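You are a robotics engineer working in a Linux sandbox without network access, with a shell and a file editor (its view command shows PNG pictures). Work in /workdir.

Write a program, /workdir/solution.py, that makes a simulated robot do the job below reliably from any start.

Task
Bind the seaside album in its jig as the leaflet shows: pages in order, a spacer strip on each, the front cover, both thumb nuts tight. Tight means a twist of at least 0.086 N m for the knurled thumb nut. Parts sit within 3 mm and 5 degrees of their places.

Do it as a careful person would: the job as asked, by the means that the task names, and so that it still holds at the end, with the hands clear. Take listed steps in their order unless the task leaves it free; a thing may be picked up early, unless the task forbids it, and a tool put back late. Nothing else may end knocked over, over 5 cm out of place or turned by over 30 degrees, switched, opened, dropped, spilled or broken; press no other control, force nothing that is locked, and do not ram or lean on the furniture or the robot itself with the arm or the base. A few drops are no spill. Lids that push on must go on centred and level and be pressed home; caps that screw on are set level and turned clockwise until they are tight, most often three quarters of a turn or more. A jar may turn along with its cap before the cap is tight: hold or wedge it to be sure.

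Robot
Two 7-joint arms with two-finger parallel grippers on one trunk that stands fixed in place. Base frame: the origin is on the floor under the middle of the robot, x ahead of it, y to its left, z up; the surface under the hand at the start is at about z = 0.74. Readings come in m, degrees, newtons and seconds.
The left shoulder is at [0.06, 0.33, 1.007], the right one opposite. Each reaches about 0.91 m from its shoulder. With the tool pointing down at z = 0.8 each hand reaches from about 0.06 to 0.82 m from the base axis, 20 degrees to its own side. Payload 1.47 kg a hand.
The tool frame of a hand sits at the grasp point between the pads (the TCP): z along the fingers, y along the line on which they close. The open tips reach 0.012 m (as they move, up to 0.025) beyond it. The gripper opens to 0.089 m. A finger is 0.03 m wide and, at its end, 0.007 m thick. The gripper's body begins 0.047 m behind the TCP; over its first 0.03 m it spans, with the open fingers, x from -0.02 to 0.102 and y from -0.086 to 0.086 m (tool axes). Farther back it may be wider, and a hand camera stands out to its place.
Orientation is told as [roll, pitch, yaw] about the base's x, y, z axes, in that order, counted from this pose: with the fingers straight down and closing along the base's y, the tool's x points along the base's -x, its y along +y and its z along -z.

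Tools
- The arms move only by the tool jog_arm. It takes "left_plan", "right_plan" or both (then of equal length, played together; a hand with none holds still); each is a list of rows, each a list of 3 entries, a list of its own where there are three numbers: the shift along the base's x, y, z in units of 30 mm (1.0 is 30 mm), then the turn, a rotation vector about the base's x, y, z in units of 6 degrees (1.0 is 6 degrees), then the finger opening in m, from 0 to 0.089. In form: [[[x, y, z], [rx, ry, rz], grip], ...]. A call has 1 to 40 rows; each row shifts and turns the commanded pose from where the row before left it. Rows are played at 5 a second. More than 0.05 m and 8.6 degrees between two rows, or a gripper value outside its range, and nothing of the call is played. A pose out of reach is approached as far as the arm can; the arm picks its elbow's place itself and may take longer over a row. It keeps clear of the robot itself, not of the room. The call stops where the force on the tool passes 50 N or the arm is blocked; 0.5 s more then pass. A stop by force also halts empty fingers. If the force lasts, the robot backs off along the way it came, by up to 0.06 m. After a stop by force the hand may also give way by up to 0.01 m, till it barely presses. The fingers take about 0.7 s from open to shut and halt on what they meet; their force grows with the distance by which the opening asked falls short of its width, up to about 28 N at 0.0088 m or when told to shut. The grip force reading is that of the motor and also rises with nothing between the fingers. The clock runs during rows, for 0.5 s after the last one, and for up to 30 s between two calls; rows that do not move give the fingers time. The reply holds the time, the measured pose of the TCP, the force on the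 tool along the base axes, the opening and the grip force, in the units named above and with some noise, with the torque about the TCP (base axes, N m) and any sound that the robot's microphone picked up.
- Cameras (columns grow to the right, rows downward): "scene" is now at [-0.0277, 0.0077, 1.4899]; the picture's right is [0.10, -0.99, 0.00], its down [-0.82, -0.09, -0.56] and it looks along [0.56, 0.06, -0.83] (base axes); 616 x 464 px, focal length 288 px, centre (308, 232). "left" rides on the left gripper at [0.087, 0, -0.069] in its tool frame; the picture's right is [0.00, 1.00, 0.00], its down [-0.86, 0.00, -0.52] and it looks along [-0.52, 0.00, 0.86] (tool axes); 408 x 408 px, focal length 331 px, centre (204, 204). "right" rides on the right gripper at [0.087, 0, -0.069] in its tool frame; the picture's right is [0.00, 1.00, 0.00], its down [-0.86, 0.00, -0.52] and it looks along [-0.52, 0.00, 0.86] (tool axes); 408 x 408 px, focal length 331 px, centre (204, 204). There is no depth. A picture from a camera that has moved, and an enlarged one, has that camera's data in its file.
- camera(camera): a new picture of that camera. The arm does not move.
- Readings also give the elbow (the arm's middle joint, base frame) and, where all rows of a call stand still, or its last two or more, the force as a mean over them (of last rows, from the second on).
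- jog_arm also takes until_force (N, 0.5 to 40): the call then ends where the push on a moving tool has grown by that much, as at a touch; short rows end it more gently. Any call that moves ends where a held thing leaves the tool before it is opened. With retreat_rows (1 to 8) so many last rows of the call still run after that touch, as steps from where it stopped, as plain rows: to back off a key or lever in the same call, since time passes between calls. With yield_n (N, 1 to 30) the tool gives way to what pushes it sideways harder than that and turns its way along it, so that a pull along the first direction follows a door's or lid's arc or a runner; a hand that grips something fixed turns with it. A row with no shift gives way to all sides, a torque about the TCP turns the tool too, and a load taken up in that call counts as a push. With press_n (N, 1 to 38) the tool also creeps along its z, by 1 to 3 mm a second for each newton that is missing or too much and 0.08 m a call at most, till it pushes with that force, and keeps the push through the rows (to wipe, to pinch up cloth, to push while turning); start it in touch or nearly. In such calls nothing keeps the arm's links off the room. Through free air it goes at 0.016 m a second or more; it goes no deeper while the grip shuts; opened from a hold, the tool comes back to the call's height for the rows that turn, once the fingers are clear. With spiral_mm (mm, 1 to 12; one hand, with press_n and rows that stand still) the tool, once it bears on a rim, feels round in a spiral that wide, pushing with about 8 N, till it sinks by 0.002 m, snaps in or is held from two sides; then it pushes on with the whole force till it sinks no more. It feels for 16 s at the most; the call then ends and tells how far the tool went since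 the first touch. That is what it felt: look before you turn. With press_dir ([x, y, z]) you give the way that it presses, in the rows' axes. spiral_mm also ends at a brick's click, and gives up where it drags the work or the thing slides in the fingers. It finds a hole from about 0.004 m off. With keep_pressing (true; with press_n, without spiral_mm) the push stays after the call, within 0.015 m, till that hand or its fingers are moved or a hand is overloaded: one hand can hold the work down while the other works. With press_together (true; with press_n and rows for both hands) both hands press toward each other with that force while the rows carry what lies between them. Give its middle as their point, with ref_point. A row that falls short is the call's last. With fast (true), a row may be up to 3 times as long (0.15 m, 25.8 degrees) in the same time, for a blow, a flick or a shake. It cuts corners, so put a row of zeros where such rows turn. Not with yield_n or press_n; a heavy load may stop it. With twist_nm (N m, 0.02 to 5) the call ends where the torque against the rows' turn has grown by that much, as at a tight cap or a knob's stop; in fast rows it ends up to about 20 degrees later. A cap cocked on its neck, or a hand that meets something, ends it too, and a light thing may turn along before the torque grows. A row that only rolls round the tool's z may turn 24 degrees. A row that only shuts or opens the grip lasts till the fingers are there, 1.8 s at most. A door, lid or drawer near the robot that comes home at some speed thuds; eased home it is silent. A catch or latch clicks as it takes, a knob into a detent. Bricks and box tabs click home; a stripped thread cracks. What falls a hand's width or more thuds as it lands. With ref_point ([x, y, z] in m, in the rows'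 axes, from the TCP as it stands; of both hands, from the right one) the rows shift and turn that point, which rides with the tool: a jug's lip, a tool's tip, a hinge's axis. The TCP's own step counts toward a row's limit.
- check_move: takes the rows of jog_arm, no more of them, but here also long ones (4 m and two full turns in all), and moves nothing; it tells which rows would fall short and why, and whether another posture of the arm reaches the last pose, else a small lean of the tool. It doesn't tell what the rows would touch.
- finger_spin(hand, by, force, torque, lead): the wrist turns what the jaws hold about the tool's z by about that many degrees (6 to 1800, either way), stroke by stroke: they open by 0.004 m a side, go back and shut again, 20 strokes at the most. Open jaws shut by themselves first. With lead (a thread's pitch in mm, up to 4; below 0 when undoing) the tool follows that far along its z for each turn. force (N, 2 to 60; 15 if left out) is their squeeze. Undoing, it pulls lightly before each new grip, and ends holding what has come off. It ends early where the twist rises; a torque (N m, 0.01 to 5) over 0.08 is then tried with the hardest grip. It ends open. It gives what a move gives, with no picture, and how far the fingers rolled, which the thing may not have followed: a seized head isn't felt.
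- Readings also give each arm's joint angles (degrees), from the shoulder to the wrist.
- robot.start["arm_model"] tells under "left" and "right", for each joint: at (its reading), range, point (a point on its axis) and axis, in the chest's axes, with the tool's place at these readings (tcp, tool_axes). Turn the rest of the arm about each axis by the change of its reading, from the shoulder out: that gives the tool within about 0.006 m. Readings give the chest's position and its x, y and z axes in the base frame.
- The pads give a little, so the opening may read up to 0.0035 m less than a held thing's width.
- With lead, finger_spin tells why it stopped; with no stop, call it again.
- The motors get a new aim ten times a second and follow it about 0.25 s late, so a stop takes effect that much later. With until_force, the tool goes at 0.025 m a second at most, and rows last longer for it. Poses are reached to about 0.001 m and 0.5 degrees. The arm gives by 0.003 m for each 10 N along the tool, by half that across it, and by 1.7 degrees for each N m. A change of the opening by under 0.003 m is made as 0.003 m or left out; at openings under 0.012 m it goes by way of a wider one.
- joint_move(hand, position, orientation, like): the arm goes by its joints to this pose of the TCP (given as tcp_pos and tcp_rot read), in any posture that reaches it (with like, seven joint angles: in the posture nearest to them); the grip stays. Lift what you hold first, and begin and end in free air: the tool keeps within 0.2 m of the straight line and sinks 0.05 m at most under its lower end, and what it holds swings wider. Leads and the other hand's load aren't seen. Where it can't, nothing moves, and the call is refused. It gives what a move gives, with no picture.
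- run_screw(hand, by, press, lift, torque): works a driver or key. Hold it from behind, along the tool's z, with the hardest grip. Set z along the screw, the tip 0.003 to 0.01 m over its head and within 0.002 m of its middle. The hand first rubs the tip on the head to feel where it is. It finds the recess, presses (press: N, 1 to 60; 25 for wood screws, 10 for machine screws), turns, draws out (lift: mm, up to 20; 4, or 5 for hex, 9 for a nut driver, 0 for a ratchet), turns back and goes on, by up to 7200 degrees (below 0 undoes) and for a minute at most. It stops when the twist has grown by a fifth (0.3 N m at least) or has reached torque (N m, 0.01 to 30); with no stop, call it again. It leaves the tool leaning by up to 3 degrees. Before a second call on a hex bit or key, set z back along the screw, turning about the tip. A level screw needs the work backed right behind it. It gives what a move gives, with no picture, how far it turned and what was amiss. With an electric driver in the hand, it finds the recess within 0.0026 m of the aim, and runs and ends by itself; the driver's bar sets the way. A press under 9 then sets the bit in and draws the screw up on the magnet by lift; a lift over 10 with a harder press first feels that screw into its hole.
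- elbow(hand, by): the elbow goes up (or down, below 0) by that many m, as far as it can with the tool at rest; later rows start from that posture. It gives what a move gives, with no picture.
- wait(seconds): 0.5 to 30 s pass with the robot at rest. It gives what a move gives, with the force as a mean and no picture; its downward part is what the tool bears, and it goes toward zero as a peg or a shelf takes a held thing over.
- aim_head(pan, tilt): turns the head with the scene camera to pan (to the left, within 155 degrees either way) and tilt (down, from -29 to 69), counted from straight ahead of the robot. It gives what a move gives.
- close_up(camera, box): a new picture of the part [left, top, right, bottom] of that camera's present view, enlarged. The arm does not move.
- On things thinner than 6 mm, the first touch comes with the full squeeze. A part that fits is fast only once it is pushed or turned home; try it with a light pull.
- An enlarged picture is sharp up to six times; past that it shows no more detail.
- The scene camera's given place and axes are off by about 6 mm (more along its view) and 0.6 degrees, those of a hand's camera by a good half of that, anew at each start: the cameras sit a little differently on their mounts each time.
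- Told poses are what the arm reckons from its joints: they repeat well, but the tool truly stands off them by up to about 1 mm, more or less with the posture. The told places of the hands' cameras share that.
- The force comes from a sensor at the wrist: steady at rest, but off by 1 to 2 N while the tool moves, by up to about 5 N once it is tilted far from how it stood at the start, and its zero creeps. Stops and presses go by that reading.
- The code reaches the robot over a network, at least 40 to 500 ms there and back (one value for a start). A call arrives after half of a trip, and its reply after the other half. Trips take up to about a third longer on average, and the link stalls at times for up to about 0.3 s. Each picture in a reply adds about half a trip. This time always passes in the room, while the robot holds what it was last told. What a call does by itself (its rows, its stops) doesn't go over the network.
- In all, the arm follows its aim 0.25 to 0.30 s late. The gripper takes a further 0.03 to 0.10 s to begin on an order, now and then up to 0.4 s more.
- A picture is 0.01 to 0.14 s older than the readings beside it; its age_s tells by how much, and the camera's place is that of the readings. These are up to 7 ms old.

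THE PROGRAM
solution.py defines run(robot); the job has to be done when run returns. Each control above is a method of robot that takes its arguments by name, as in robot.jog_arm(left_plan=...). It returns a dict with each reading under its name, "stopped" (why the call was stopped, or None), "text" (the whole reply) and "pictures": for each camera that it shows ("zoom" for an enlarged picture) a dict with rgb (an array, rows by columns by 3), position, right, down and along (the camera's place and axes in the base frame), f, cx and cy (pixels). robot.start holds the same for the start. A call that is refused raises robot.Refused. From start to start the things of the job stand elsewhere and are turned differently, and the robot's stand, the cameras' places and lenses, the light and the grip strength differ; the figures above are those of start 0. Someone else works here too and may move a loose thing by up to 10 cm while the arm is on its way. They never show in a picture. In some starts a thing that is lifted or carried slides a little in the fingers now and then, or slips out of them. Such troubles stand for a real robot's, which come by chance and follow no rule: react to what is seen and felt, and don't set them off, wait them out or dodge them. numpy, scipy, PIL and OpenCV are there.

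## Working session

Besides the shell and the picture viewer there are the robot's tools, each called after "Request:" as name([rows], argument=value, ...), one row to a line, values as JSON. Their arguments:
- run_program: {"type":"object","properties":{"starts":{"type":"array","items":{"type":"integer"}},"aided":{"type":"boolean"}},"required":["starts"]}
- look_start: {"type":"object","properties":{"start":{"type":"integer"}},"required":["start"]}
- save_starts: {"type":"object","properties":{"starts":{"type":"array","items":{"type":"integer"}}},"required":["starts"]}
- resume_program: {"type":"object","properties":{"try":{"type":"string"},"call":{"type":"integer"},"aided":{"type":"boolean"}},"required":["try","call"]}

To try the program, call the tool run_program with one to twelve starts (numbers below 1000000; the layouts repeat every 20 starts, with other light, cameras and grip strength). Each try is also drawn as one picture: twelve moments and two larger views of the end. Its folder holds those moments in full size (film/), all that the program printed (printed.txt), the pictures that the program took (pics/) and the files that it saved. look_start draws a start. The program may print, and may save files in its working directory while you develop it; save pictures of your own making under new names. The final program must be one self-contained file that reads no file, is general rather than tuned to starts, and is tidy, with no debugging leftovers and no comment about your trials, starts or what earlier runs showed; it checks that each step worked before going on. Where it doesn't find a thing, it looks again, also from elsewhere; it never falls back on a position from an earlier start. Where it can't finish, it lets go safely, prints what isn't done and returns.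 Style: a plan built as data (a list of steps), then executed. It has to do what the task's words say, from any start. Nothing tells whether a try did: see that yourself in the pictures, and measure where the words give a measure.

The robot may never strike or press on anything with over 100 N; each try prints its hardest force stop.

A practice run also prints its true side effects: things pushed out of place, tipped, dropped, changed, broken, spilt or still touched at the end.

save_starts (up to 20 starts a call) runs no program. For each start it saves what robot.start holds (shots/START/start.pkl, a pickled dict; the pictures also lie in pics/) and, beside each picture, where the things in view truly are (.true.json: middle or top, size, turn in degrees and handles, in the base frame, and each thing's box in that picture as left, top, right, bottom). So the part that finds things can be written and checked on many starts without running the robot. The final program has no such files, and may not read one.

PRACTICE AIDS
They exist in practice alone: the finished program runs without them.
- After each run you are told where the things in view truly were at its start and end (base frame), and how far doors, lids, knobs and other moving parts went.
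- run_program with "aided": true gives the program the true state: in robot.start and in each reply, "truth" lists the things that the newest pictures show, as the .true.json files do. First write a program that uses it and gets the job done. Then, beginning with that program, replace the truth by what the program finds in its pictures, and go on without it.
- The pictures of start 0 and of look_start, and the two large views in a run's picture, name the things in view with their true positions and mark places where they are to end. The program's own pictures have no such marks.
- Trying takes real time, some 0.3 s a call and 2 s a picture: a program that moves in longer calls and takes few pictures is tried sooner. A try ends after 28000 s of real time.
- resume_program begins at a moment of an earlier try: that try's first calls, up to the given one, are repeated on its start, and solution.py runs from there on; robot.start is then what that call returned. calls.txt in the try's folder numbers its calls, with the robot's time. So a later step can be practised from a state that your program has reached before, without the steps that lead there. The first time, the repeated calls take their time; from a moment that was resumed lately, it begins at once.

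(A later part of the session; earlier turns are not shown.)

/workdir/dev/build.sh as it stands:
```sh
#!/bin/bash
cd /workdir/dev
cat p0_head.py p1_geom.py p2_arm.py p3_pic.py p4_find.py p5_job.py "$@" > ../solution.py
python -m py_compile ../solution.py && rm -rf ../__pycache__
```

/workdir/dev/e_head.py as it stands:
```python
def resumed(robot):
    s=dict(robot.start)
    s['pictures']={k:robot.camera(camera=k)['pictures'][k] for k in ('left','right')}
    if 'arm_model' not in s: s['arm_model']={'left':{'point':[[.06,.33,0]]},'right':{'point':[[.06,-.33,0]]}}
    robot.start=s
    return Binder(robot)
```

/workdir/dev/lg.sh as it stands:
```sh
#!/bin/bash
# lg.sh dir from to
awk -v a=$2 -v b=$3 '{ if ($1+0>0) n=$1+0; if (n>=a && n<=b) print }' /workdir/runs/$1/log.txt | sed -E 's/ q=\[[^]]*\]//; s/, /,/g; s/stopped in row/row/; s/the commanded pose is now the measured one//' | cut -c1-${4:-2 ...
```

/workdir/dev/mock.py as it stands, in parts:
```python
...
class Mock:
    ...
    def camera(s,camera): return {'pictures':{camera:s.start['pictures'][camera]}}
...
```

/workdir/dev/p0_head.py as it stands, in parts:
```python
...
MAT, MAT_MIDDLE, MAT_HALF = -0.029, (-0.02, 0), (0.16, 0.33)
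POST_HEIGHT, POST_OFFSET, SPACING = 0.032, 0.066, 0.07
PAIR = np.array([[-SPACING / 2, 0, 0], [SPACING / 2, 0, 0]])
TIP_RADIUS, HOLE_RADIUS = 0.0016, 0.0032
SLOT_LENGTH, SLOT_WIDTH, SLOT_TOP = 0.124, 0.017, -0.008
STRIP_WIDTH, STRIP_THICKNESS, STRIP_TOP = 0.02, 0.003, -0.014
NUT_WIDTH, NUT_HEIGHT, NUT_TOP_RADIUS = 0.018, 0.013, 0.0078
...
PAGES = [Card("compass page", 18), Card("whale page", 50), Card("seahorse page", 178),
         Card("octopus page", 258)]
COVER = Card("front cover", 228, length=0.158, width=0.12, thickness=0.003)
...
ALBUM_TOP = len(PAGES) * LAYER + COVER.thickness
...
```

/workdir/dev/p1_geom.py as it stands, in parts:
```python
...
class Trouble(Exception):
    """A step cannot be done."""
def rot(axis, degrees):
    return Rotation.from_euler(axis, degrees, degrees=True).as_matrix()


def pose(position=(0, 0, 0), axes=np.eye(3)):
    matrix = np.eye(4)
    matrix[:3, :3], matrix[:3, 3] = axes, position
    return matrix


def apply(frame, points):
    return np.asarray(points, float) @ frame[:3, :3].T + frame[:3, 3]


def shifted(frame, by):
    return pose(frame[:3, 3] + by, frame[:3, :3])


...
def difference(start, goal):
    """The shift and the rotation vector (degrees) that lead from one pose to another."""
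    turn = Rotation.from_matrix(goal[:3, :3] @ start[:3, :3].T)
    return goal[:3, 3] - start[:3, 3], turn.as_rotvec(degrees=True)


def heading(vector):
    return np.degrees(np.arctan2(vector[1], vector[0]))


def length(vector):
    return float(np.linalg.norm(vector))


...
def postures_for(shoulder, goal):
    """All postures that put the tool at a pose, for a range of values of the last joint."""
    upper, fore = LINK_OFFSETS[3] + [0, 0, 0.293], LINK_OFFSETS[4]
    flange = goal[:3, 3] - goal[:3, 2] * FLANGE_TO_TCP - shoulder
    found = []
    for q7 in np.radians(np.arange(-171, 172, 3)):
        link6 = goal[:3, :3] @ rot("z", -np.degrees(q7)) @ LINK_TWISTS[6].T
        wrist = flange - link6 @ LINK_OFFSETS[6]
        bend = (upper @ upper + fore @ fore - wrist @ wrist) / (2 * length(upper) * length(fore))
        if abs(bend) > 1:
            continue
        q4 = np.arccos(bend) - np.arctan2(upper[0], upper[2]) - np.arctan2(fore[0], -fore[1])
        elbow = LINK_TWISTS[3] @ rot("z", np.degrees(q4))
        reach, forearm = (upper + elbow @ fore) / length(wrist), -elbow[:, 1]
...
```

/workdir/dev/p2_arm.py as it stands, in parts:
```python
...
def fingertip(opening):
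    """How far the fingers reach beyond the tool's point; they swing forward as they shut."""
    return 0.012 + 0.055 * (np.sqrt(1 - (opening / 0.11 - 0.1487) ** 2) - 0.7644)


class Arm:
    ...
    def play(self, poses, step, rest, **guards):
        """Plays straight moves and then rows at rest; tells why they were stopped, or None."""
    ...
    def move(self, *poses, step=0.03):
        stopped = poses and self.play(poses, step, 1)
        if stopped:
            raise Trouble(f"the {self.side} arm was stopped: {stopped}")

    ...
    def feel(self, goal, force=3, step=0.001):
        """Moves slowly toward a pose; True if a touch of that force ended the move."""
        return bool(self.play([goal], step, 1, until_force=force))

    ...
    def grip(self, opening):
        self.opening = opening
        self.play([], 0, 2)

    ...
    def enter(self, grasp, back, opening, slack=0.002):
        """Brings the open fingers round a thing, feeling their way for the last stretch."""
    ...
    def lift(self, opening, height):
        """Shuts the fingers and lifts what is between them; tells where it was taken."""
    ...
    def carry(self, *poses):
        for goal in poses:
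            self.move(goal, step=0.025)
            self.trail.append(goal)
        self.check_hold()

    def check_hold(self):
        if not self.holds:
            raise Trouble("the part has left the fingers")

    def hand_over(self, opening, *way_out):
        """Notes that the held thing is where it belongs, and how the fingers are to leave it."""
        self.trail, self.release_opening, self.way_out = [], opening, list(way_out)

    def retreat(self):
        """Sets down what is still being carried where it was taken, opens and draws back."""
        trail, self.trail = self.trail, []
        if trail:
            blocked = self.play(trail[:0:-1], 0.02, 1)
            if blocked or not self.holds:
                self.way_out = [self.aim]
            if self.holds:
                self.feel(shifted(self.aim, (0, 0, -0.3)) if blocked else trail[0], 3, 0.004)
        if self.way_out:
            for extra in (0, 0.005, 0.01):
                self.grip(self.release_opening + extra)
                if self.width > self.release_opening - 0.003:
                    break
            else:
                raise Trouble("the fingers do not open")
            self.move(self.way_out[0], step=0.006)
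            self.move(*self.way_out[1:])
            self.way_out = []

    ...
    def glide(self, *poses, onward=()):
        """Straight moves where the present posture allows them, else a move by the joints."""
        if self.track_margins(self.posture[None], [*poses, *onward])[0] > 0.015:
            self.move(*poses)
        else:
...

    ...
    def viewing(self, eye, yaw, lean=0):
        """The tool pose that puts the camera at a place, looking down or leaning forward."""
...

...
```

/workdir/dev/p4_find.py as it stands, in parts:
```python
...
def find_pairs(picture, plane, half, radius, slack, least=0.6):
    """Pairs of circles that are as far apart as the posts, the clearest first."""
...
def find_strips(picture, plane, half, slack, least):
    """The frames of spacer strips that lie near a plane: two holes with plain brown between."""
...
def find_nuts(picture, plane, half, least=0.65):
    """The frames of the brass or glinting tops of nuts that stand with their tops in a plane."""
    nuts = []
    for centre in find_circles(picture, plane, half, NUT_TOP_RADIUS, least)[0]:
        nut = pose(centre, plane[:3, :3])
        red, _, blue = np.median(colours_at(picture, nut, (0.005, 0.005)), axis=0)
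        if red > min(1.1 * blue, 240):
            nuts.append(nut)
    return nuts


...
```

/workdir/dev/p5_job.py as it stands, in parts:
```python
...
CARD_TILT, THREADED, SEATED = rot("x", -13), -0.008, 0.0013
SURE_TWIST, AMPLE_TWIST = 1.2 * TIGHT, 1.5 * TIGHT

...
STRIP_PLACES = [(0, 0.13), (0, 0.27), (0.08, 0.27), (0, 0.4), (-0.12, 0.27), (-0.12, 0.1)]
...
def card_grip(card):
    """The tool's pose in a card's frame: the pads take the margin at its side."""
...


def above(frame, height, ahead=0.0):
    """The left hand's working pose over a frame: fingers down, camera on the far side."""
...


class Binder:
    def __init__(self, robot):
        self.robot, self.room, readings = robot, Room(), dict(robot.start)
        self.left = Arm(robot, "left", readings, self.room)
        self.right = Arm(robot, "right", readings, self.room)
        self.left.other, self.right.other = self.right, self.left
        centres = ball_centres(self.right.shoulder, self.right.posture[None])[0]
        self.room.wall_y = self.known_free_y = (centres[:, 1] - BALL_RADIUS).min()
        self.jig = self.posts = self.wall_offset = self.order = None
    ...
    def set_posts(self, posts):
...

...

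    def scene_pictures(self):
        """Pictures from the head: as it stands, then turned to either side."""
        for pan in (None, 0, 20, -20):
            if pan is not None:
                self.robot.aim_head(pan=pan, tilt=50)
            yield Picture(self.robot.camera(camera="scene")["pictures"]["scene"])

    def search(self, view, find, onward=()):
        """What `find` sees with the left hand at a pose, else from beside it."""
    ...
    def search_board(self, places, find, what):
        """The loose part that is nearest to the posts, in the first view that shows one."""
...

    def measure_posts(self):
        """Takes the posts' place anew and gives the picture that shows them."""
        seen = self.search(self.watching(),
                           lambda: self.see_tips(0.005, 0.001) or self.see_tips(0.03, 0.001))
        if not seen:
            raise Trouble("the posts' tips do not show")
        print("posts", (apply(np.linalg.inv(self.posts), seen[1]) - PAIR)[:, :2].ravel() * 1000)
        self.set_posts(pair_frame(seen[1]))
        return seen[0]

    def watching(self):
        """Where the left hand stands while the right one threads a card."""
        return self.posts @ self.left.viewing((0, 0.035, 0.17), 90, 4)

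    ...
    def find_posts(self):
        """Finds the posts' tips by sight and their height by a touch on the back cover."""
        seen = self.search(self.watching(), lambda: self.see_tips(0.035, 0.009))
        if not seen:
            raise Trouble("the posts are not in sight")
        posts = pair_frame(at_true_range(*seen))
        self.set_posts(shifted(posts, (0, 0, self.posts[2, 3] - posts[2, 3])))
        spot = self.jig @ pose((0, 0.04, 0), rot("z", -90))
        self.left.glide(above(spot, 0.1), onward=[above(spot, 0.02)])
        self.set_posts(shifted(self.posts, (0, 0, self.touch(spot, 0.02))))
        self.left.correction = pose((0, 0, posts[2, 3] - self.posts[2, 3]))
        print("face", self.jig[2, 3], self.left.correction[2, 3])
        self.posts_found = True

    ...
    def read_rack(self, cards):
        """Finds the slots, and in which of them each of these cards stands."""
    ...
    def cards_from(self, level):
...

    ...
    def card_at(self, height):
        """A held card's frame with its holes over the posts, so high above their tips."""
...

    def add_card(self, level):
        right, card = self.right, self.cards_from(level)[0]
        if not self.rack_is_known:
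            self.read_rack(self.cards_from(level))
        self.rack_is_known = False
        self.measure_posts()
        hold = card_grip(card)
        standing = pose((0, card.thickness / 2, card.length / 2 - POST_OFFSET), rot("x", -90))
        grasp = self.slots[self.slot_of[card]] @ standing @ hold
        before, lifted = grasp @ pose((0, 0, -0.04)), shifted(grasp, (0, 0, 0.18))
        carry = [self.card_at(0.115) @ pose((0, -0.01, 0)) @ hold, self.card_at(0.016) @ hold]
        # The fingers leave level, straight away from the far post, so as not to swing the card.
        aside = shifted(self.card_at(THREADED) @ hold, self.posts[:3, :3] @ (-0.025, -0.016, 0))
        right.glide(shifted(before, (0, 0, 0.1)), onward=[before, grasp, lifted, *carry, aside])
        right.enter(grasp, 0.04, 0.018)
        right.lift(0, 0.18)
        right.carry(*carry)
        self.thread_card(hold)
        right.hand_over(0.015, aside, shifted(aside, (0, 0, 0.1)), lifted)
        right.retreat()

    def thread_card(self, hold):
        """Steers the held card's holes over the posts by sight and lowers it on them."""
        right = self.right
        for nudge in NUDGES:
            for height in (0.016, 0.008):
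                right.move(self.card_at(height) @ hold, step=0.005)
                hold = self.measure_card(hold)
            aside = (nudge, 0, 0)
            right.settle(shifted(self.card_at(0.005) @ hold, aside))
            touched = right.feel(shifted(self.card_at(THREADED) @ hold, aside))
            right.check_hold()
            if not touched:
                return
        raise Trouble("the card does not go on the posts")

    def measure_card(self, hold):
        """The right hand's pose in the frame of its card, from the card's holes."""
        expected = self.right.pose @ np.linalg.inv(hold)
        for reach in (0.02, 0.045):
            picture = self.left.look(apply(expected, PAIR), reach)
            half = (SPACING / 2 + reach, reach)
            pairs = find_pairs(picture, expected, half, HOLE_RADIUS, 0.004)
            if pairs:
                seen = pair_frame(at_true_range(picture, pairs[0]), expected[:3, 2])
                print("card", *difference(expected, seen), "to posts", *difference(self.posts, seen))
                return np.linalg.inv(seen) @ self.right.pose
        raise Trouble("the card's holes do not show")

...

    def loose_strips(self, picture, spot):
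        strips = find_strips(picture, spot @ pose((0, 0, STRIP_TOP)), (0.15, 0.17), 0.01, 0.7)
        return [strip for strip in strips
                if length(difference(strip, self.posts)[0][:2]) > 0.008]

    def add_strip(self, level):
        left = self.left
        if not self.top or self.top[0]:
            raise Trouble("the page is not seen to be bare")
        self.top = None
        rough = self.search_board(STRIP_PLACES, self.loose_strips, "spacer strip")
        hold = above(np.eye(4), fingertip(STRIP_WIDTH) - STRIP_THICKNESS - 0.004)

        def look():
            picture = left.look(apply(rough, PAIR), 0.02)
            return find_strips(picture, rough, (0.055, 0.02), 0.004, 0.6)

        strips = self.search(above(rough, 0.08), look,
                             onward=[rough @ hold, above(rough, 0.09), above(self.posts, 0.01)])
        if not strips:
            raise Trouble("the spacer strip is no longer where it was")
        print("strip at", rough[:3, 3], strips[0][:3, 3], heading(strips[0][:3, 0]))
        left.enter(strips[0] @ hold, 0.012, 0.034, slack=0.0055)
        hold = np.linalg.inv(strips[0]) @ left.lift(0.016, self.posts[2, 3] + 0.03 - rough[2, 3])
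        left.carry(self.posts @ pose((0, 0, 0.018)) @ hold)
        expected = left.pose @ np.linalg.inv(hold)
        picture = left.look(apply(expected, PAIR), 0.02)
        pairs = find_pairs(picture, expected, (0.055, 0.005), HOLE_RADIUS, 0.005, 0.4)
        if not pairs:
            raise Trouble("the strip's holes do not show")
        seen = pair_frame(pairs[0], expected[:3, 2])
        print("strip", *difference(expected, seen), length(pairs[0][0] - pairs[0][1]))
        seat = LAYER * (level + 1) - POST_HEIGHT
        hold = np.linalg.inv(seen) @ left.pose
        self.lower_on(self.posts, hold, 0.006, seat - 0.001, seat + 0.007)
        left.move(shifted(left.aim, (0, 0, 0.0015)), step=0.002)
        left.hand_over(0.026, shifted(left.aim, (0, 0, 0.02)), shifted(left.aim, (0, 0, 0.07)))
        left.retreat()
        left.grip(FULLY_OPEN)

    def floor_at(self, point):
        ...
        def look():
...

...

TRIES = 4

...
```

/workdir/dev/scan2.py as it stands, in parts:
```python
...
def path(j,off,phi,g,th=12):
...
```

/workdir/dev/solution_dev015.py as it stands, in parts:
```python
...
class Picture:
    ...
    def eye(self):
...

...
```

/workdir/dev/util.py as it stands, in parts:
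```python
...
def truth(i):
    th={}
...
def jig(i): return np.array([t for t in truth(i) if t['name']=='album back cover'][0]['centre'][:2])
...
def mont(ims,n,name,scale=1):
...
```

Request:
resume_program(try="026_start3018", call=138)

```text
start 3018: the program ran to its end; ended at 261 s after 12 calls; force stops 0; side effects: none; picture: runs/032_start3018/film.png
truly, at the start (base frame, m): whale album page middle [0.5, -0.29, 0.825], turned 90.0 degrees; spacer strip middle [0.52, 0.07, 0.762], turned -90.0 degrees; seahorse album page middle [0.5, -0.202, 0.825], turned 90.0 degrees; spacer strip middle [0.52, 0.122, 0.762], turned -90.0 degrees; octopus album page middle [0.5, -0.334, 0.825], turned 90.0 degrees; spacer strip middle [0.52, 0.174, 0.762], turned -90.0 degrees; compass album page middle [0.5, -0.246, 0.825], turned 90.0 degrees; spacer strip middle [0.52, 0.226, 0.762], turned -90.0 degrees; album front cover middle [0.5, -0.381, 0.828], turned -3.0 degrees; knurled thumb nut middle [0.395, 0.09, 0.755], turned 90.0 degrees; knurled thumb nut middle [0.395, 0.17, 0.755], turned 90.0 degrees; album back cover middle [0.5, -0.07, 0.792], turned -90.0 degrees; album project board middle [0.48, -0.07, 0.76], turned -90.0 degrees; album leaflet middle [0.756, -0.081, 0.873], turned -91.0 degrees
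truly, at the end (base frame, m): whale album page middle [0.501, -0.07, 0.78], turned -90.0 degrees; spacer strip middle [0.499, -0.004, 0.781], turned -90.0 degrees; seahorse album page middle [0.5, -0.07, 0.785], turned -90.0 degrees; spacer strip middle [0.501, 0.029, 0.75], turned 91.0 degrees; octopus album page middle [0.5, -0.333, 0.825], turned 90.0 degrees; spacer strip middle [0.52, 0.174, 0.762], turned -90.0 degrees; compass album page middle [0.5, -0.245, 0.825], turned 90.0 degrees; spacer strip middle [0.52, 0.226, 0.762], turned -90.0 degrees; album front cover middle [0.5, -0.381, 0.828], turned -3.0 degrees; knurled thumb nut middle [0.395, 0.09, 0.755], turned 90.0 degrees; knurled thumb nut middle [0.395, 0.17, 0.755], turned 90.0 degrees; album back cover middle [0.5, -0.07, 0.792], turned -90.0 degrees; album project board middle [0.48, -0.07, 0.76], turned -90.0 degrees; album leaflet middle [0.756, -0.081, 0.873], turned -91.0 degrees
cpu 0.6
```

```bash
cd /workdir/dev; ./lg.sh 032_start3018 0 40 200; python -c "
from util import *
import glob
f=sorted(glob.glob('/workdir/runs/032_start3018/p0*.png'))
mont([f[0],f[1],f[2],f[4]],4,'/workdir/view/a.png',1)"
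```

```text
1 jog_a l t=244.9 p=[0.5212,0.1221,0.8579] r=[0.1,-0.3,-179.9] F=[0.6,0.1,-0.2] T=[-0.01,0.09,-0.01] w=0.0 g=20.4   
2 jog_a l t=246.3 p=[0.503,0.0354,0.8601] r=[0.0,-0.3,-179.9] F=[0.5,0.1,-0.7] T=[-0.01,0.08,-0.01] w=0.0 g=21.0   
3 camera left 
4 jog_a l t=247.7 p=[0.5029,0.0352,0.8152] r=[0.0,-0.3,-179.9] F=[0.4,0.1,-0.2] T=[-0.01,0.05,-0.01] w=0.0 g=19.9   
5 jog_a l t=252.5 p=[0.5032,0.0348,0.7762] r=[0.0,-0.3,-179.9] F=[0.4,0.1,0.3] T=[0.0,0.08,0.0] w=0.0 g=22.0 {'until_force': 3} STOP row 22 (left hand): touch 
6 camera left 
7 jog_a l t=255.3 p=[0.4542,0.0348,0.776] r=[0.2,-0.1,-179.8] F=[2.8,0.1,4.0] T=[0.03,-0.01,0.0] w=0.0 g=21.7 {'press_n': 4}  
8 camera left 
9 jog_a l t=258.6 p=[0.3956,0.0352,0.7734] r=[0.2,0.3,179.8] F=[4.4,1.0,4.0] T=[0.05,0.04,-0.03] w=0.0 g=20.3 {'press_n': 4}  
10 camera left 
11 jog_a l t=260.4 p=[0.3928,0.0351,0.8709] r=[0.1,0.0,179.8] F=[0.3,0.0,-0.6] T=[0.0,0.04,0.0] w=0.0 g=20.0   
12 camera left 
>> cpu 0.6
```

View /workdir/view/a.png

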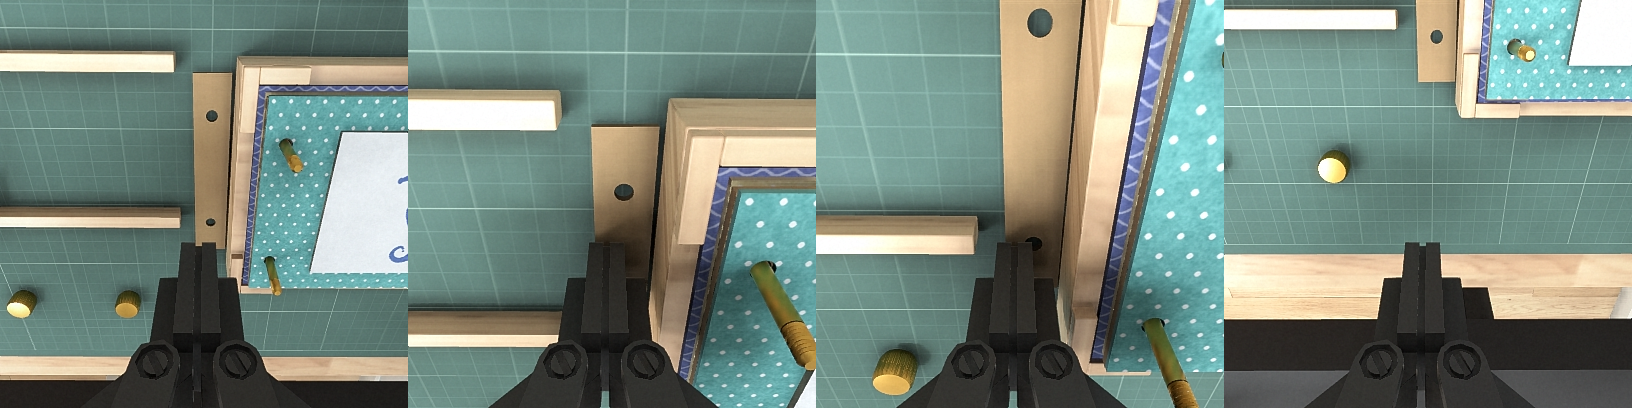

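```bash
cd /workdir/dev; mkdir -p old/v27; cp p?_*.py old/v27/; python - <<'EOF'
import re
def sub(f,a,b,n=1):
    s=open(f).read(); assert s.count(a)>=1,(f,a); open(f,'w').write(s.replace(a,b) if n==0 else s.replace(a,b,n))
sub('p4_find.py',"if red > min(1.1 * blue, 240):","if red > min(1.1 * blue, 0.88 * picture.rgb.max()):")
sub('p1_geom.py',"np.arange(-171, 172, 3)","np.arange(-172, 173, 2)")
# watching from higher up
sub('p5_job.py','''    def measure_posts(self):
        """Takes the posts' place anew and gives the picture that shows them."""
        seen = self.search(self.watching(),''','''    def measure_posts(self, height=NEAR_VIEW):
        """Takes the posts' place anew and gives the picture that shows them."""
        seen = self.search(self.watching(height),''')
sub('p5_job.py','''    def watching(self):
        """Where the left hand stands while the right one threads a card."""
        return self.posts @ self.left.viewing((0, 0.035, 0.17), 90, 4)''','''    def watching(self, height=NEAR_VIEW):
        """The left hand's pose that looks down on the posts from a height."""
        return self.posts @ self.left.viewing((0, 0.035, height), 90, 4)''')
sub('p5_job.py','''SURE_TWIST, AMPLE''','''NEAR_VIEW, HIGH_VIEW = 0.17, 0.33
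CARD_LIFT, SMALL_SLIDE = 0.27, 0.012
SURE_TWIST, AMPLE''')
s=open('p5_job.py').read()
a=s.index('    def add_card(self, level):'); b=s.index('    def thread_card(')
s=s[:a]+'''    def add_card(self, level):
        """Takes a card from the rack, high enough for it to slide unharmed, and threads it."""
        right, card = self.right, self.cards_from(level)[0]
        if not self.rack_is_known:
            self.read_rack(self.cards_from(level))
        self.rack_is_known = False
        self.measure_posts(HIGH_VIEW)
        hold = card_grip(card)
        standing = self.slots[self.slot_of[card]] @ pose(
            (0, card.thickness / 2, card.length / 2 - POST_OFFSET), rot("x", -90))
        grasp = standing @ hold
        before, lifted = grasp @ pose((0, 0, -0.04)), shifted(grasp, (0, 0, CARD_LIFT))
        arrival = self.card_at(0.16) @ pose((0, -0.015, 0)) @ hold
        # The fingers leave level, straight away from the far post, so as not to swing the card.
        aside = shifted(self.card_at(THREADED) @ hold, self.posts[:3, :3] @ (-0.025, -0.016, 0))
        right.glide(shifted(before, (0, 0, 0.1)),
                    onward=[before, grasp, lifted, arrival, self.card_at(0.016) @ hold, aside])
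        right.enter(grasp, 0.04, 0.018)
        for _ in range(3):
            right.lift(0, CARD_LIFT)
            right.carry(arrival)
            held = self.measure_card(hold)
            if length(difference(held, hold)[0]) < SMALL_SLIDE:
                break
            self.regrip_card(standing, held, hold)
        else:
            raise Trouble("the card keeps sliding")
        right.carry(self.card_at(0.04) @ held)
        self.thread_card(self.measure_card(held))
        right.hand_over(0.015, aside, shifted(aside, (0, 0, 0.1)), shifted(grasp, (0, 0, 0.18)))
        right.retreat()

    def regrip_card(self, standing, held, hold):
        """Stands a card that has slid in or on its slot and moves the loose fingers down it."""
        right, bar = self.right, SLOT_TOP - MAT
        right.move(right.trail[1], shifted(standing @ held, (0, 0, 0.16)), step=0.025)
        right.feel(shifted(standing @ held, (0, 0, -0.002)), 3, 0.004)
        right.check_hold()
        height = (right.pose @ np.linalg.inv(held))[2, 3] - standing[2, 3]
        print("! regrip", difference(hold, held), height)
        right.grip(0.009)
        right.move(shifted(standing @ hold, (0, 0, bar if height > bar / 2 else 0)), step=0.006)

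'''+s[b:]
s=s.replace('''        for reach in (0.02, 0.045):
            picture = self.left.look(apply(expected, PAIR), reach)
            half = (SPACING / 2 + reach, reach)
            pairs = find_pairs(picture, expected, half, HOLE_RADIUS, 0.004)''','''        for slide, reach in ((0, 0.02), (0.02, 0.045), (0.07, 0.045)):
            plane = expected @ pose((0, slide, 0))
            picture = self.left.look(apply(plane, PAIR), reach)
            pairs = find_pairs(picture, plane, (SPACING / 2 + reach, reach), HOLE_RADIUS, 0.004)''')
open('p5_job.py','w').write(s)
EOF
cat > devhook.py.new <<'EOF'
EOF
cat >> devhook.py <<'EOF'
import pickle as _pickle, base64 as _b64
_JOB=[]
_KEYS='jig posts wall_offset known_free_y posts_found calibrated rack_is_known slots top gaps nuts twists'.split()
_CARDS={c.name:c for c in [*PAGES,COVER]}
_init=Binder.__init__
def _binit(s,robot):
    st=globals().get('STATE')
    if st:
        st=_pickle.loads(_b64.b64decode(st)); s0=dict(robot.start)
        s0['pictures']={k:robot.camera(camera=k)['pictures'][k] for k in ('left','right')}
        s0.setdefault('arm_model',{'left':{'point':[[.06,.33,0]]},'right':{'point':[[.06,-.33,0]]}}); robot.start=s0
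    _init(s,robot); _JOB.append(s)
    if st:
        for k in _KEYS: setattr(s,k,st[k])
        s.order=[_CARDS[n] for n in st['order']]; s.slot_of={_CARDS[n]:v for n,v in st['slot_of'].items()}
        s.left.correction=st['correction']; s.left.mount=st['mount']; s.set_posts(s.posts)
        s.left.opening,s.right.opening=st['openings']
Binder.__init__=_binit
_print2=print
def print(*a,**k):
    if a[0]=='==' and _JOB and _JOB[0].order:
        j=_JOB[0]; st={k:getattr(j,k) for k in _KEYS}
        st.update(order=[c.name for c in j.order],slot_of={c.name:v for c,v in j.slot_of.items()},correction=j.left.correction,mount=j.left.mount,step=a[1],openings=(j.left.opening,j.right.opening))
        _pickle.dump(st,open(f's{j.robot.n:03d}.pkl','wb')); a=(*a,j.robot.n)
    _print2(*a,**k)
_plan=make_plan
def make_plan(job):
    plan=_plan(job); names=[s.name for s in plan]
    a=names.index(globals().get('FIRST',names[0])); b=names.index(globals().get('LAST',names[-1]))
    return plan[a:b+1]
EOF
rm devhook.py.new
cat > res.sh <<'EOF'
#!/bin/bash
# res.sh RUNDIR CALL LAST [extra files]: build for a resume at a saved step
cd /workdir/dev; d=$1; n=$2; last=$3; shift 3
python - <<PY > state.py
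import pickle,base64
raw=open('/workdir/runs/$d/s%03d.pkl'%$n,'rb').read(); st=pickle.loads(raw)
print('STATE=',base64.b64encode(raw)); print('FIRST=',repr(st['step'])); print('LAST=',repr('$last' or st['step']))
PY
./build.sh devhook.py state.py "$@"
EOF
chmod +x res.sh
cat > h_slide.py <<'EOF'

_enter=Arm.enter; _n=[0]
def _fake(s,grasp,back,opening,**k):
    if s.side=='right':
        up=[.06,.03,.085,.018,.045][_n[0]%5]; _n[0]+=1
        grasp=shifted(grasp,(0,0,up))
    _enter(s,grasp,back,opening,**k)
Arm.enter=_fake
_lift=Arm.lift
def _l2(s,opening,height):
    if s.side=='right': height=min(height,1.08-s.pose[2,3])
    return _lift(s,opening,height)
Arm.lift=_l2
LAST='seating the front cover'
EOF
./build.sh devhook.py h_slide.py
```

```text
(no output)
```

Request:
run_program(starts=[3004,3006])

```text
start 3004: the program ran to its end; ended at 735 s after 384 calls; force stops 0; side effects: none; picture: runs/033_start3004/film.png
truly, at the start (base frame, m): whale album page middle [0.4, -0.24, 0.825], turned 90.0 degrees; spacer strip middle [0.42, 0.12, 0.762], turned -90.0 degrees; seahorse album page middle [0.4, -0.152, 0.825], turned 90.0 degrees; spacer strip middle [0.42, 0.172, 0.762], turned -90.0 degrees; octopus album page middle [0.4, -0.284, 0.825], turned 90.0 degrees; spacer strip middle [0.42, 0.224, 0.762], turned -90.0 degrees; compass album page middle [0.4, -0.196, 0.825], turned 90.0 degrees; spacer strip middle [0.42, 0.276, 0.762], turned -90.0 degrees; album front cover middle [0.4, -0.331, 0.828], turned -3.0 degrees; knurled thumb nut middle [0.295, 0.14, 0.755], turned 90.0 degrees; knurled thumb nut middle [0.295, 0.22, 0.755], turned 90.0 degrees; album back cover middle [0.4, -0.02, 0.792], turned -90.0 degrees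; album project board middle [0.38, -0.02, 0.76], turned -90.0 degrees; album leaflet middle [0.659, 0.016, 0.873], turned -92.0 degrees
truly, at the end (base frame, m): whale album page middle [0.401, -0.02, 0.78], turned -90.0 degrees; seahorse album page middle [0.402, -0.02, 0.785], turned -90.0 degrees; spacer strip middle [0.401, 0.046, 0.796], turned -90.0 degrees; album front cover middle [0.402, -0.019, 0.798], turned -89.0 degrees; knurled thumb nut middle [0.295, 0.14, 0.755], turned 90.0 degrees; knurled thumb nut middle [0.295, 0.22, 0.755], turned 90.0 degrees; album back cover middle [0.401, -0.019, 0.792], turned -90.0 degrees; album project board middle [0.38, -0.02, 0.76], turned -90.0 degrees; album leaflet middle [0.659, 0.016, 0.873], turned -92.0 degrees
! regrip (array([-0.0011, -0.0584,  0.0007]), array([-0.    ,  0.    , -2.1325])) 0.02108101250715566
! rubbing 0.018399999999999972
! regrip (array([-0.0014, -0.03  ,  0.0003]), array([-0.    ,  0.    ,  0.3024])) 0.021021094493280934
! regrip (array([-0.0017, -0.0833,  0.0005]), array([-0.    ,  0.    ,  0.5281])) 0.02138464887670788
! regrip (array([-0.0007, -0.0176,  0.0006]), array([ 0.    , -0.    ,  0.2513])) 0.021769985986122675
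! regrip (array([-0.0015, -0.0194,  0.0004]), array([-0.    , -0.    ,  0.7337])) 0.0211959229661296
! regrip (array([-0.0023, -0.0438,  0.002 ]), array([-0.   , -0.   ,  0.252])) 0.02198569644259163
! rubbing 0.0027999999999999137
The album is bound; its nuts bore twists of 0.000 and 0.000 N m.
cpu 17.1

start 3006: the program ran to its end; ended at 198 s after 127 calls; force stops 0; side effects: none; picture: runs/033_start3006/film.png
truly, at the start (base frame, m): whale album page middle [0.4, -0.14, 0.825], turned 90.0 degrees; spacer strip middle [0.42, 0.22, 0.762], turned -90.0 degrees; seahorse album page middle [0.4, -0.052, 0.825], turned 90.0 degrees; spacer strip middle [0.42, 0.272, 0.762], turned -90.0 degrees; octopus album page middle [0.4, -0.184, 0.825], turned 90.0 degrees; spacer strip middle [0.42, 0.324, 0.762], turned -90.0 degrees; compass album page middle [0.4, -0.096, 0.825], turned 90.0 degrees; spacer strip middle [0.42, 0.376, 0.762], turned -90.0 degrees; album front cover middle [0.4, -0.231, 0.828], turned -3.0 degrees; knurled thumb nut middle [0.295, 0.24, 0.755], turned 90.0 degrees; knurled thumb nut middle [0.295, 0.32, 0.755], turned 90.0 degrees; album back cover middle [0.4, 0.08, 0.792], turned -90.0 degrees; album project board middle [0.38, 0.08, 0.76], turned -90.0 degrees; album leaflet middle [0.661, 0.046, 0.873], turned -88.0 degrees
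truly, at the end (base frame, m): whale album page middle [0.425, -0.068, 0.796], turned -1.0 degrees; spacer strip middle [0.435, 0.302, 0.762], turned -91.0 degrees; seahorse album page middle [0.41, 0.032, 0.825], turned 89.0 degrees; spacer strip middle [0.436, 0.354, 0.762], turned -91.0 degrees; octopus album page middle [0.407, -0.105, 0.825], turned -91.0 degrees; spacer strip middle [0.437, 0.406, 0.762], turned -91.0 degrees; compass album page middle [0.409, -0.012, 0.825], turned 89.0 degrees; spacer strip middle [0.438, 0.458, 0.762], turned -91.0 degrees; album front cover middle [0.406, -0.146, 0.828], turned 89.0 degrees; knurled thumb nut middle [0.31, 0.324, 0.755], turned 89.0 degrees; knurled thumb nut middle [0.312, 0.405, 0.755], turned 89.0 degrees; album back cover middle [0.412, 0.163, 0.792], turned -91.0 degrees; cotton cloth middle [0.548, 0.619, 0.759], its own corners [[0.619, 0.731, 0.755], [0.523, 0.695, 0.741], [0.414, 0.687, 0.741], [0.595, 0.515, 0.741]], 31% lying open; album project board middle [0.392, 0.163, 0.76], turned -91.0 degrees
! regrip (array([-0.0001, -0.0595,  0.0013]), array([-0.    , -0.    , -0.1365])) 0.021243655775868397
! regrip (array([-0.0005, -0.0208,  0.0007]), array([0.   , 0.   , 0.154])) 0.021128716299223194
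! regrip (array([ 0.0004, -0.0195,  0.0008]), array([0.    , 0.    , 0.6298])) 0.021055941594357752
page 1: the card keeps sliding
page 1: the posts' tips do not show
page 1: the rack's slots do not show
page 1: the posts' tips do not show
page 1: the rack's slots do not show
page 1: the posts' tips do not show
page 1: the rack's slots do not show
page 1: the posts' tips do not show
Not done: page 1, seating page 1, strip 1, seating strip 1, page 2, seating page 2, strip 2, seating strip 2, page 3, seating page 3, strip 3, seating strip 3, page 4, seating page 4, strip 4, seating strip 4, the front cover, seating the front cover
cpu 10.2
```

```bash
cd /workdir/dev; ./lg.sh 033_start3006 44 98 175 | grep -v '^>> \(cards\|slots\)'
```

```text
44 close_up left [51,16,354,319]
>> card [ 0.0002  0.0579 -0.0145] [0.0004 0.0303 0.1331] to posts [-0.0002  0.0425  0.1486] [-12.8394   0.174   -0.1458]
45 jog_a r t=74.7 p=[0.3325,-0.1424,1.0283] r=[0.1,-24.5,-0.2] F=[-0.1,-0.4,-0.3] T=[0.06,0.02,0.02] w=0.002 g=16.2   
46 jog_a r t=82.8 p=[0.3323,-0.1423,0.8905] r=[0.2,-24.5,-0.2] F=[0.0,-0.4,-0.5] T=[0.04,0.03,0.02] w=0.002 g=16.1 {'until_force': 3} STOP row 37 (right hand): touch 
>> ! regrip (array([-0.0001,-0.0595, 0.0013]),array([-0.    ,-0.    ,-0.1365])) 0.021243655775868397
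47 jog_a r t=83.8 p=[0.3324,-0.1423,0.8906] r=[0.1,-24.5,-0.2] F=[0.1,-0.2,0.0] T=[0.04,0.01,0.02] w=0.008 g=0.1   
48 jog_a r t=86.6 p=[0.3318,-0.1447,0.832] r=[0.0,-24.0,-0.2] F=[0.1,-0.4,0.3] T=[0.05,0.05,0.03] w=0.008 g=0.1   
49 jog_a r t=87.8 p=[0.332,-0.1439,0.8318] r=[0.3,-23.9,-0.2] F=[0.1,2.0,-0.1] T=[0.22,0.02,0.08] w=0.002 g=16.1   
50 jog_a r t=89.4 p=[0.332,-0.144,0.8471] r=[0.2,-23.9,-0.2] F=[-0.1,1.0,-0.8] T=[0.18,0.07,0.07] w=0.002 g=16.0 {'until_force': 15}  
51 jog_a r t=92.2 p=[0.3325,-0.1444,1.0797] r=[0.1,-23.8,-0.3] F=[-0.2,-0.2,-0.3] T=[0.03,0.01,0.01] w=0.002 g=16.1   
52 jog_a r t=95.0 p=[0.3329,0.0782,0.984] r=[77.8,-5.1,-23.4] F=[-0.5,-0.5,0.7] T=[-0.14,0.1,-0.06] w=0.002 g=16.4   
53 close_up left [98,24,308,234]
>> card [ 0.0006  0.0199 -0.0054] [-0.0006 -0.0352 -0.15  ] to posts [-0.      0.0047  0.1574] [-13.2058   0.2472   0.0448]
54 jog_a r t=98.9 p=[0.3317,-0.1429,0.9908] r=[0.0,-24.0,-0.4] F=[-0.1,-0.2,-0.2] T=[0.03,0.03,0.01] w=0.002 g=16.5   
55 jog_a r t=107.0 p=[0.3317,-0.1429,0.8518] r=[0.0,-24.1,-0.3] F=[-0.5,-0.4,0.4] T=[0.05,-0.06,0.01] w=0.002 g=16.3 {'until_force': 3} STOP row 38 (right hand): touch 
>> ! regrip (array([-0.0005,-0.0208, 0.0007]),array([0.   ,0.   ,0.154])) 0.021128716299223194
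56 jog_a r t=108.0 p=[0.332,-0.1429,0.8518] r=[-0.1,-23.6,-0.3] F=[-0.2,-0.4,-0.1] T=[0.06,-0.04,0.02] w=0.008 g=0.1   
57 jog_a r t=109.6 p=[0.3323,-0.1442,0.8306] r=[-0.2,-23.6,0.2] F=[0.3,-0.3,0.0] T=[0.04,0.04,0.02] w=0.008 g=0.0   
58 jog_a r t=110.8 p=[0.3324,-0.1436,0.8308] r=[0.1,-23.6,0.1] F=[-0.1,1.7,0.0] T=[0.22,-0.02,0.04] w=0.002 g=16.5   
59 jog_a r t=112.4 p=[0.3324,-0.1435,0.846] r=[0.0,-23.5,0.1] F=[-0.1,1.0,-1.3] T=[0.16,0.0,0.03] w=0.002 g=16.5 {'until_force': 15}  
60 jog_a r t=115.2 p=[0.3317,-0.1442,1.0804] r=[-0.1,-23.0,0.2] F=[-0.1,-0.4,-0.5] T=[0.04,0.0,0.02] w=0.002 g=16.0   
61 jog_a r t=118.0 p=[0.3338,0.079,0.9838] r=[78.2,-5.2,-23.2] F=[-0.4,-0.3,0.8] T=[-0.16,0.09,-0.08] w=0.002 g=15.9   
62 close_up left [96,25,307,236]
>> card [ 0.0003  0.0181 -0.005 ] [ 0.0006 -0.1404 -0.614 ] to posts [0.0004 0.004  0.1583] [-12.8798  -0.0819  -0.2222]
63 jog_a r t=121.9 p=[0.3336,-0.1437,0.9897] r=[0.1,-23.0,0.1] F=[-0.1,-0.1,-0.3] T=[0.02,0.01,0.02] w=0.002 g=16.2   
64 jog_a r t=129.9 p=[0.3341,-0.1433,0.8509] r=[0.0,-23.2,0.1] F=[-0.4,-0.5,0.5] T=[0.04,-0.12,0.01] w=0.002 g=16.3 {'until_force': 3} STOP row 37 (right hand): touch 
>> ! regrip (array([ 0.0004,-0.0195, 0.0008]),array([0.    ,0.    ,0.6298])) 0.021055941594357752
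65 jog_a r t=130.9 p=[0.3333,-0.1434,0.851] r=[0.0,-23.2,0.1] F=[-0.1,-0.3,0.1] T=[0.03,-0.01,0.01] w=0.008 g=0.1   
66 jog_a r t=132.5 p=[0.3326,-0.1448,0.8309] r=[0.0,-23.7,0.0] F=[-0.1,-0.3,0.1] T=[0.04,-0.01,0.01] w=0.008 g=0.1   
>> page 1: the card keeps sliding
67 jog_a r t=138.8 p=[0.3327,-0.1428,1.08] r=[0.1,-23.1,0.3] F=[-0.1,-0.2,-0.2] T=[0.02,-0.03,0.0] w=0.008 g=0.0   
68 jog_a r t=140.0 p=[0.3327,-0.1428,1.0799] r=[0.1,-23.1,0.3] F=[-0.2,0.0,-0.2] T=[0.0,-0.04,0.0] w=0.018 g=0.1   
69 jog_a r t=141.0 p=[0.3327,-0.1428,1.08] r=[0.0,-23.1,0.2] F=[0.1,-0.1,0.0] T=[0.02,0.01,0.01] w=0.018 g=0.1   
70 jog_a l t=143.0 p=[0.3996,0.2081,0.8741] r=[0.1,35.2,90.1] F=[-0.4,0.4,-0.4] T=[-0.07,-0.06,0.03] w=0.088 g=0.0   
71 close_up left [112,75,287,250]
72 close_up left [65,28,335,298]
73 jog_a l t=144.7 p=[0.4211,0.2287,0.8837] r=[0.1,35.2,90.1] F=[-0.4,0.1,-0.5] T=[-0.04,-0.06,0.04] w=0.088 g=0.0   
74 close_up left [157,47,321,211]
75 close_up left [113,4,364,255]
76 jog_a l t=146.4 p=[0.3804,0.2284,0.8939] r=[0.0,35.2,90.1] F=[-0.5,0.4,-0.6] T=[-0.09,-0.07,0.04] w=0.088 g=0.1   
77 close_up left [91,58,246,213]
78 close_up left [49,16,287,254]
>> page 1: the posts' tips do not show
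>> == page 1 78
79 joint r t=148.4 p=[0.2859,-0.0819,1.0162] r=[21.4,-11.5,-4.0] F=[-0.3,0.0,0.2] T=[-0.01,-0.03,-0.02] w=0.018 g=0.1 dq=2   
80 joint r t=150.4 p=[0.3493,-0.3828,1.0485] r=[0.2,-23.9,-0.2] F=[0.2,-0.4,0.0] T=[0.04,0.03,0.02] w=0.018 g=0.0 dq=0   
81 joint l t=152.8 p=[0.4086,-0.1063,1.2141] r=[-8.9,76.6,109.5] F=[0.0,0.1,-0.4] T=[-0.04,-0.06,0.04] w=0.088 g=0.0 dq=1   
82 joint l t=155.4 p=[0.296,-0.1532,0.964] r=[0.3,30.9,-179.9] F=[-0.3,0.0,-0.6] T=[0.01,-0.11,0.04] w=0.088 g=0.1 dq=2   
83 close_up left [58,58,346,346]
84 jog_a l t=157.0 p=[0.3169,-0.1327,0.9741] r=[-0.3,31.3,179.7] F=[-0.1,0.4,-0.2] T=[-0.04,-0.05,0.01] w=0.088 g=0.0   
85 close_up left [88,87,367,366]
86 jog_a l t=158.8 p=[0.2759,-0.1332,0.9844] r=[-0.3,31.3,179.5] F=[-0.2,0.2,-0.6] T=[-0.02,-0.09,0.03] w=0.088 g=0.0   
87 close_up left [91,48,360,317]
>> page 1: the rack's slots do not show
88 jog_a l t=162.6 p=[0.4009,0.2086,0.8734] r=[-0.1,35.4,89.4] F=[0.0,0.1,-0.7] T=[-0.06,-0.02,-0.01] w=0.088 g=0.0   
89 close_up left [114,74,290,250]
90 close_up left [66,27,337,298]
91 jog_a l t=164.0 p=[0.421,0.2289,0.8847] r=[-0.1,35.3,89.5] F=[-0.2,0.0,-0.6] T=[-0.05,-0.04,0.01] w=0.088 g=0.1   
92 close_up left [156,48,319,211]
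93 close_up left [113,5,363,255]
94 jog_a l t=165.7 p=[0.3805,0.2289,0.8936] r=[-0.4,35.2,89.5] F=[-0.3,0.0,-0.4] T=[-0.02,-0.06,0.02] w=0.088 g=0.1   
95 close_up left [91,57,246,212]
96 close_up left [49,15,287,253]
>> page 1: the posts' tips do not show
>> == page 1 96
97 jog_a l t=169.7 p=[0.2962,-0.1537,0.9638] r=[-0.3,31.2,179.5] F=[-0.6,0.4,-0.5] T=[-0.03,-0.13,0.03] w=0.088 g=0.1   
98 close_up left [60,60,348,348]
```

```bash
cd /workdir/dev; python - <<'EOF'
def sub(f,a,b):
    s=open(f).read(); assert s.count(a)==1,(f,a,s.count(a)); open(f,'w').write(s.replace(a,b))
def between(f,a,b,new):
    s=open(f).read(); i=s.index(a); j=s.index(b,i); open(f,'w').write(s[:i]+new+s[j:])
between('p2_arm.py','    def retreat(self):','        if self.way_out:\n            for extra','''    def set_down(self, goal):
        """Lowers the held thing, shifting it to either side while it rests short of its goal."""
        for nudge in 0.0007 * np.array([0, 1, -1, 2, -2, 3, -3]):
            aim = shifted(goal, (0, nudge, 0))
            self.move(shifted(aim, (0, 0, self.pose[2, 3] + 0.003 - aim[2, 3])), step=0.01)
            self.feel(aim, 3, 0.004)
            print("! down", nudge, self.pose[2, 3] - goal[2, 3])
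            if self.pose[2, 3] - goal[2, 3] < 0.008:
                return

    def retreat(self):
        """Sets down what is still being carried where its trail begins, opens and draws back."""
        trail, self.trail = self.trail, []
        if trail:
            blocked = self.play(trail[:0:-1], 0.02, 1)
            self.way_out = [self.aim]
            if self.holds:
                self.set_down(shifted(self.aim, (0, 0, -0.35)) if blocked else trail[0])
                drawn = self.aim @ pose((0, 0, -0.04))
                self.way_out = [drawn, shifted(drawn, (0, 0, 0.08))]
''')
between('p5_job.py','        for _ in range(3):\n            right.lift(0, CARD_LIFT)','    def thread_card(','''        right.lift(0, CARD_LIFT)
        right.carry(arrival)
        held = hold
        for height in (0.04, 0.016):
            held = self.measure_card(held)
            right.trail[:1] = [standing @ pose((0, 0, hold[2, 3] - held[2, 3])) @ held]
            if length(difference(held, hold)[0]) > SMALL_SLIDE:
                raise Trouble("the card has slid in the fingers")
            right.carry(self.card_at(height) @ held)
        self.thread_card(held)
        right.hand_over(0.015, aside, shifted(aside, (0, 0, 0.1)), shifted(grasp, (0, 0, 0.18)))
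        right.retreat()

''')
between('p5_job.py','    def loose_strips(','        left.enter(strips[0] @ hold','''    def loose_strips(self, picture, spot):
        def is_threaded(strip):
            shift, _ = difference(self.posts, strip)
            return length(shift[:2]) < 0.004 and shift[2] < -0.006

        return [strip for height in (STRIP_TOP, ALBUM_TOP) for strip in
                find_strips(picture, spot @ pose((0, 0, height)), (0.15, 0.17), 0.01, 0.7)
                if not is_threaded(strip)]

    def find_strip(self):
        """The frame of the loose strip that is nearest to the posts, from a close look."""
        rough = self.search_board(STRIP_PLACES, self.loose_strips, "spacer strip")

        def look():
            picture = self.left.look(apply(rough, PAIR), 0.02)
            return find_strips(picture, rough, (0.055, 0.02), 0.004, 0.6)

        strips = self.search(above(rough, 0.08), look, onward=[
            rough @ STRIP_GRIP, above(rough, 0.09), above(self.posts, 0.01)])
        if not strips:
            raise Trouble("the spacer strip is no longer where it was")
        print("strip at", rough[:3, 3], strips[0][:3, 3], heading(strips[0][:3, 0]))
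        return strips[0]

    def lies_on_rails(self, strip):
        (ahead, aside, up), turn = difference(RAILS, np.linalg.inv(self.jig) @ strip)
        return abs(ahead) < 0.012 and aside > -0.02 and abs(up) < 0.003 and abs(turn[2]) < 20

    def return_strip(self, strip):
        """Lays a stray strip on the rails, or pushes it out from where no fingers go round it."""
        left = self.left
        for along in (0, -0.03, 0.03):
            hold = pose((along, 0, -0.003)) @ STRIP_GRIP
            try:
                left.enter(strip @ hold, 0.06, 0.034, slack=np.inf)
                taken_at = left.lift(0.016, self.posts[2, 3] + 0.04 - strip[2, 3])
            except Trouble:
                left.retreat()
                continue
            laid = self.jig @ RAILS @ np.linalg.inv(strip) @ taken_at
            left.carry(shifted(laid, (0, 0, left.pose[2, 3] - laid[2, 3])))
            left.trail = [shifted(laid, (0, 0, -0.005))]
            return
        self.push_strip(strip)

    def push_strip(self, strip):
        """Pushes a strip lengthwise, toward the robot or the left, with the shut fingers."""
        left = self.left
        sign = 1 if strip[:3, 0] @ (1, -0.5, 0) > 0 else -1
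        behind = strip @ pose((sign * (STRIP_LENGTH / 2 + 0.02), 0, -0.006))
        away = np.sign(strip[:3, 1] @ (strip[:3, 3] - self.jig[:3, 3])) * strip[:3, 1]
        start = shifted(above(behind, fingertip(0)), 0.004 * away)
        left.grip(0)
        left.glide(shifted(start, (0, 0, 0.07)), onward=[start])
        left.feel(start, 3, 0.003)
        left.move(shifted(left.aim, (0, 0, 0.0008)))
        left.feel(shifted(left.aim, -0.11 * sign * strip[:3, 0]), 8, 0.005)
        left.move(shifted(left.aim, 0.002 * sign * strip[:3, 0]), shifted(left.aim, (0, 0, 0.08)))

    def add_strip(self, level):
        left = self.left
        is_bare, self.top = self.top and not self.top[0], None
        strip = self.find_strip()
        if not self.lies_on_rails(strip):
            return self.return_strip(strip)
        if not is_bare:
            raise Trouble("the page is not seen to be bare")
''')
sub('p5_job.py','''        left.enter(strips[0] @ hold, 0.012, 0.034, slack=0.0055)
        hold = np.linalg.inv(strips[0]) @ left.lift(0.016, self.posts[2, 3] + 0.03 - rough[2, 3])
        left.carry(self.posts @ pose((0, 0, 0.018)) @ hold)
''','''        left.enter(strip @ STRIP_GRIP, 0.012, 0.034)
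        hold = np.linalg.inv(strip) @ left.lift(0.016, 0.02)
        rails = self.jig @ RAILS
        left.carry(rails @ pose((0, 0, 0.02)) @ hold, rails @ pose((0, 0, 0.068)) @ hold,
                   self.posts @ pose((0, 0, 0.018)) @ hold)
''')
sub('p5_job.py','''class Binder:''','''STRIP_GRIP = above(np.eye(4), fingertip(STRIP_WIDTH) - STRIP_THICKNESS - 0.004)
RAILS = pose((0.02, 0.14, STRIP_TOP))


class Binder:''')
sub('p5_job.py','TRIES = 4','TRIES = 6')
sub('p0_head.py','STRIP_WIDTH, STRIP_THICKNESS, STRIP_TOP = 0.02, 0.003, -0.014','STRIP_LENGTH, STRIP_WIDTH, STRIP_THICKNESS, STRIP_TOP = 0.114, 0.02, 0.003, -0.014')
EOF
python - <<'EOF'
import sys; sys.path.insert(0,'/workdir/dev')
import util
for t in util.truth(0): print(t['name'],t.get('size'))
EOF
cat > h_slide.py <<'EOF'

_enter=Arm.enter; _n=[0]
def _fake(s,grasp,back,opening,**k):
    if s.side=='right':
        up=[.06,0,.03,0,.085,0,.018,0,.045,0,0,0][_n[0]%12]; _n[0]+=1
        grasp=shifted(grasp,(0,0,up))
    _enter(s,grasp,back,opening,**k)
Arm.enter=_fake
_lift=Arm.lift
def _l2(s,opening,height):
    if s.side=='right': height=min(height,1.08-s.pose[2,3])
    return _lift(s,opening,height)
Arm.lift=_l2
LAST='seating the front cover'
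EOF
./build.sh devhook.py h_slide.py
```

```text
whale album page [0.152, 0.114, 0.005]
spacer strip [0.02, 0.114, 0.003]
seahorse album page [0.152, 0.114, 0.005]
spacer strip [0.02, 0.114, 0.003]
octopus album page [0.152, 0.114, 0.005]
spacer strip [0.02, 0.114, 0.003]
compass album page [0.152, 0.114, 0.005]
spacer strip [0.02, 0.114, 0.003]
album front cover [0.158, 0.12, 0.003]
knurled thumb nut [0.018, 0.018, 0.013]
knurled thumb nut [0.018, 0.018, 0.013]
album back cover [0.158, 0.12, 0.035]
album project board [0.66, 0.32, 0.04]
album leaflet [0.42, 0.193, 0.265]
```

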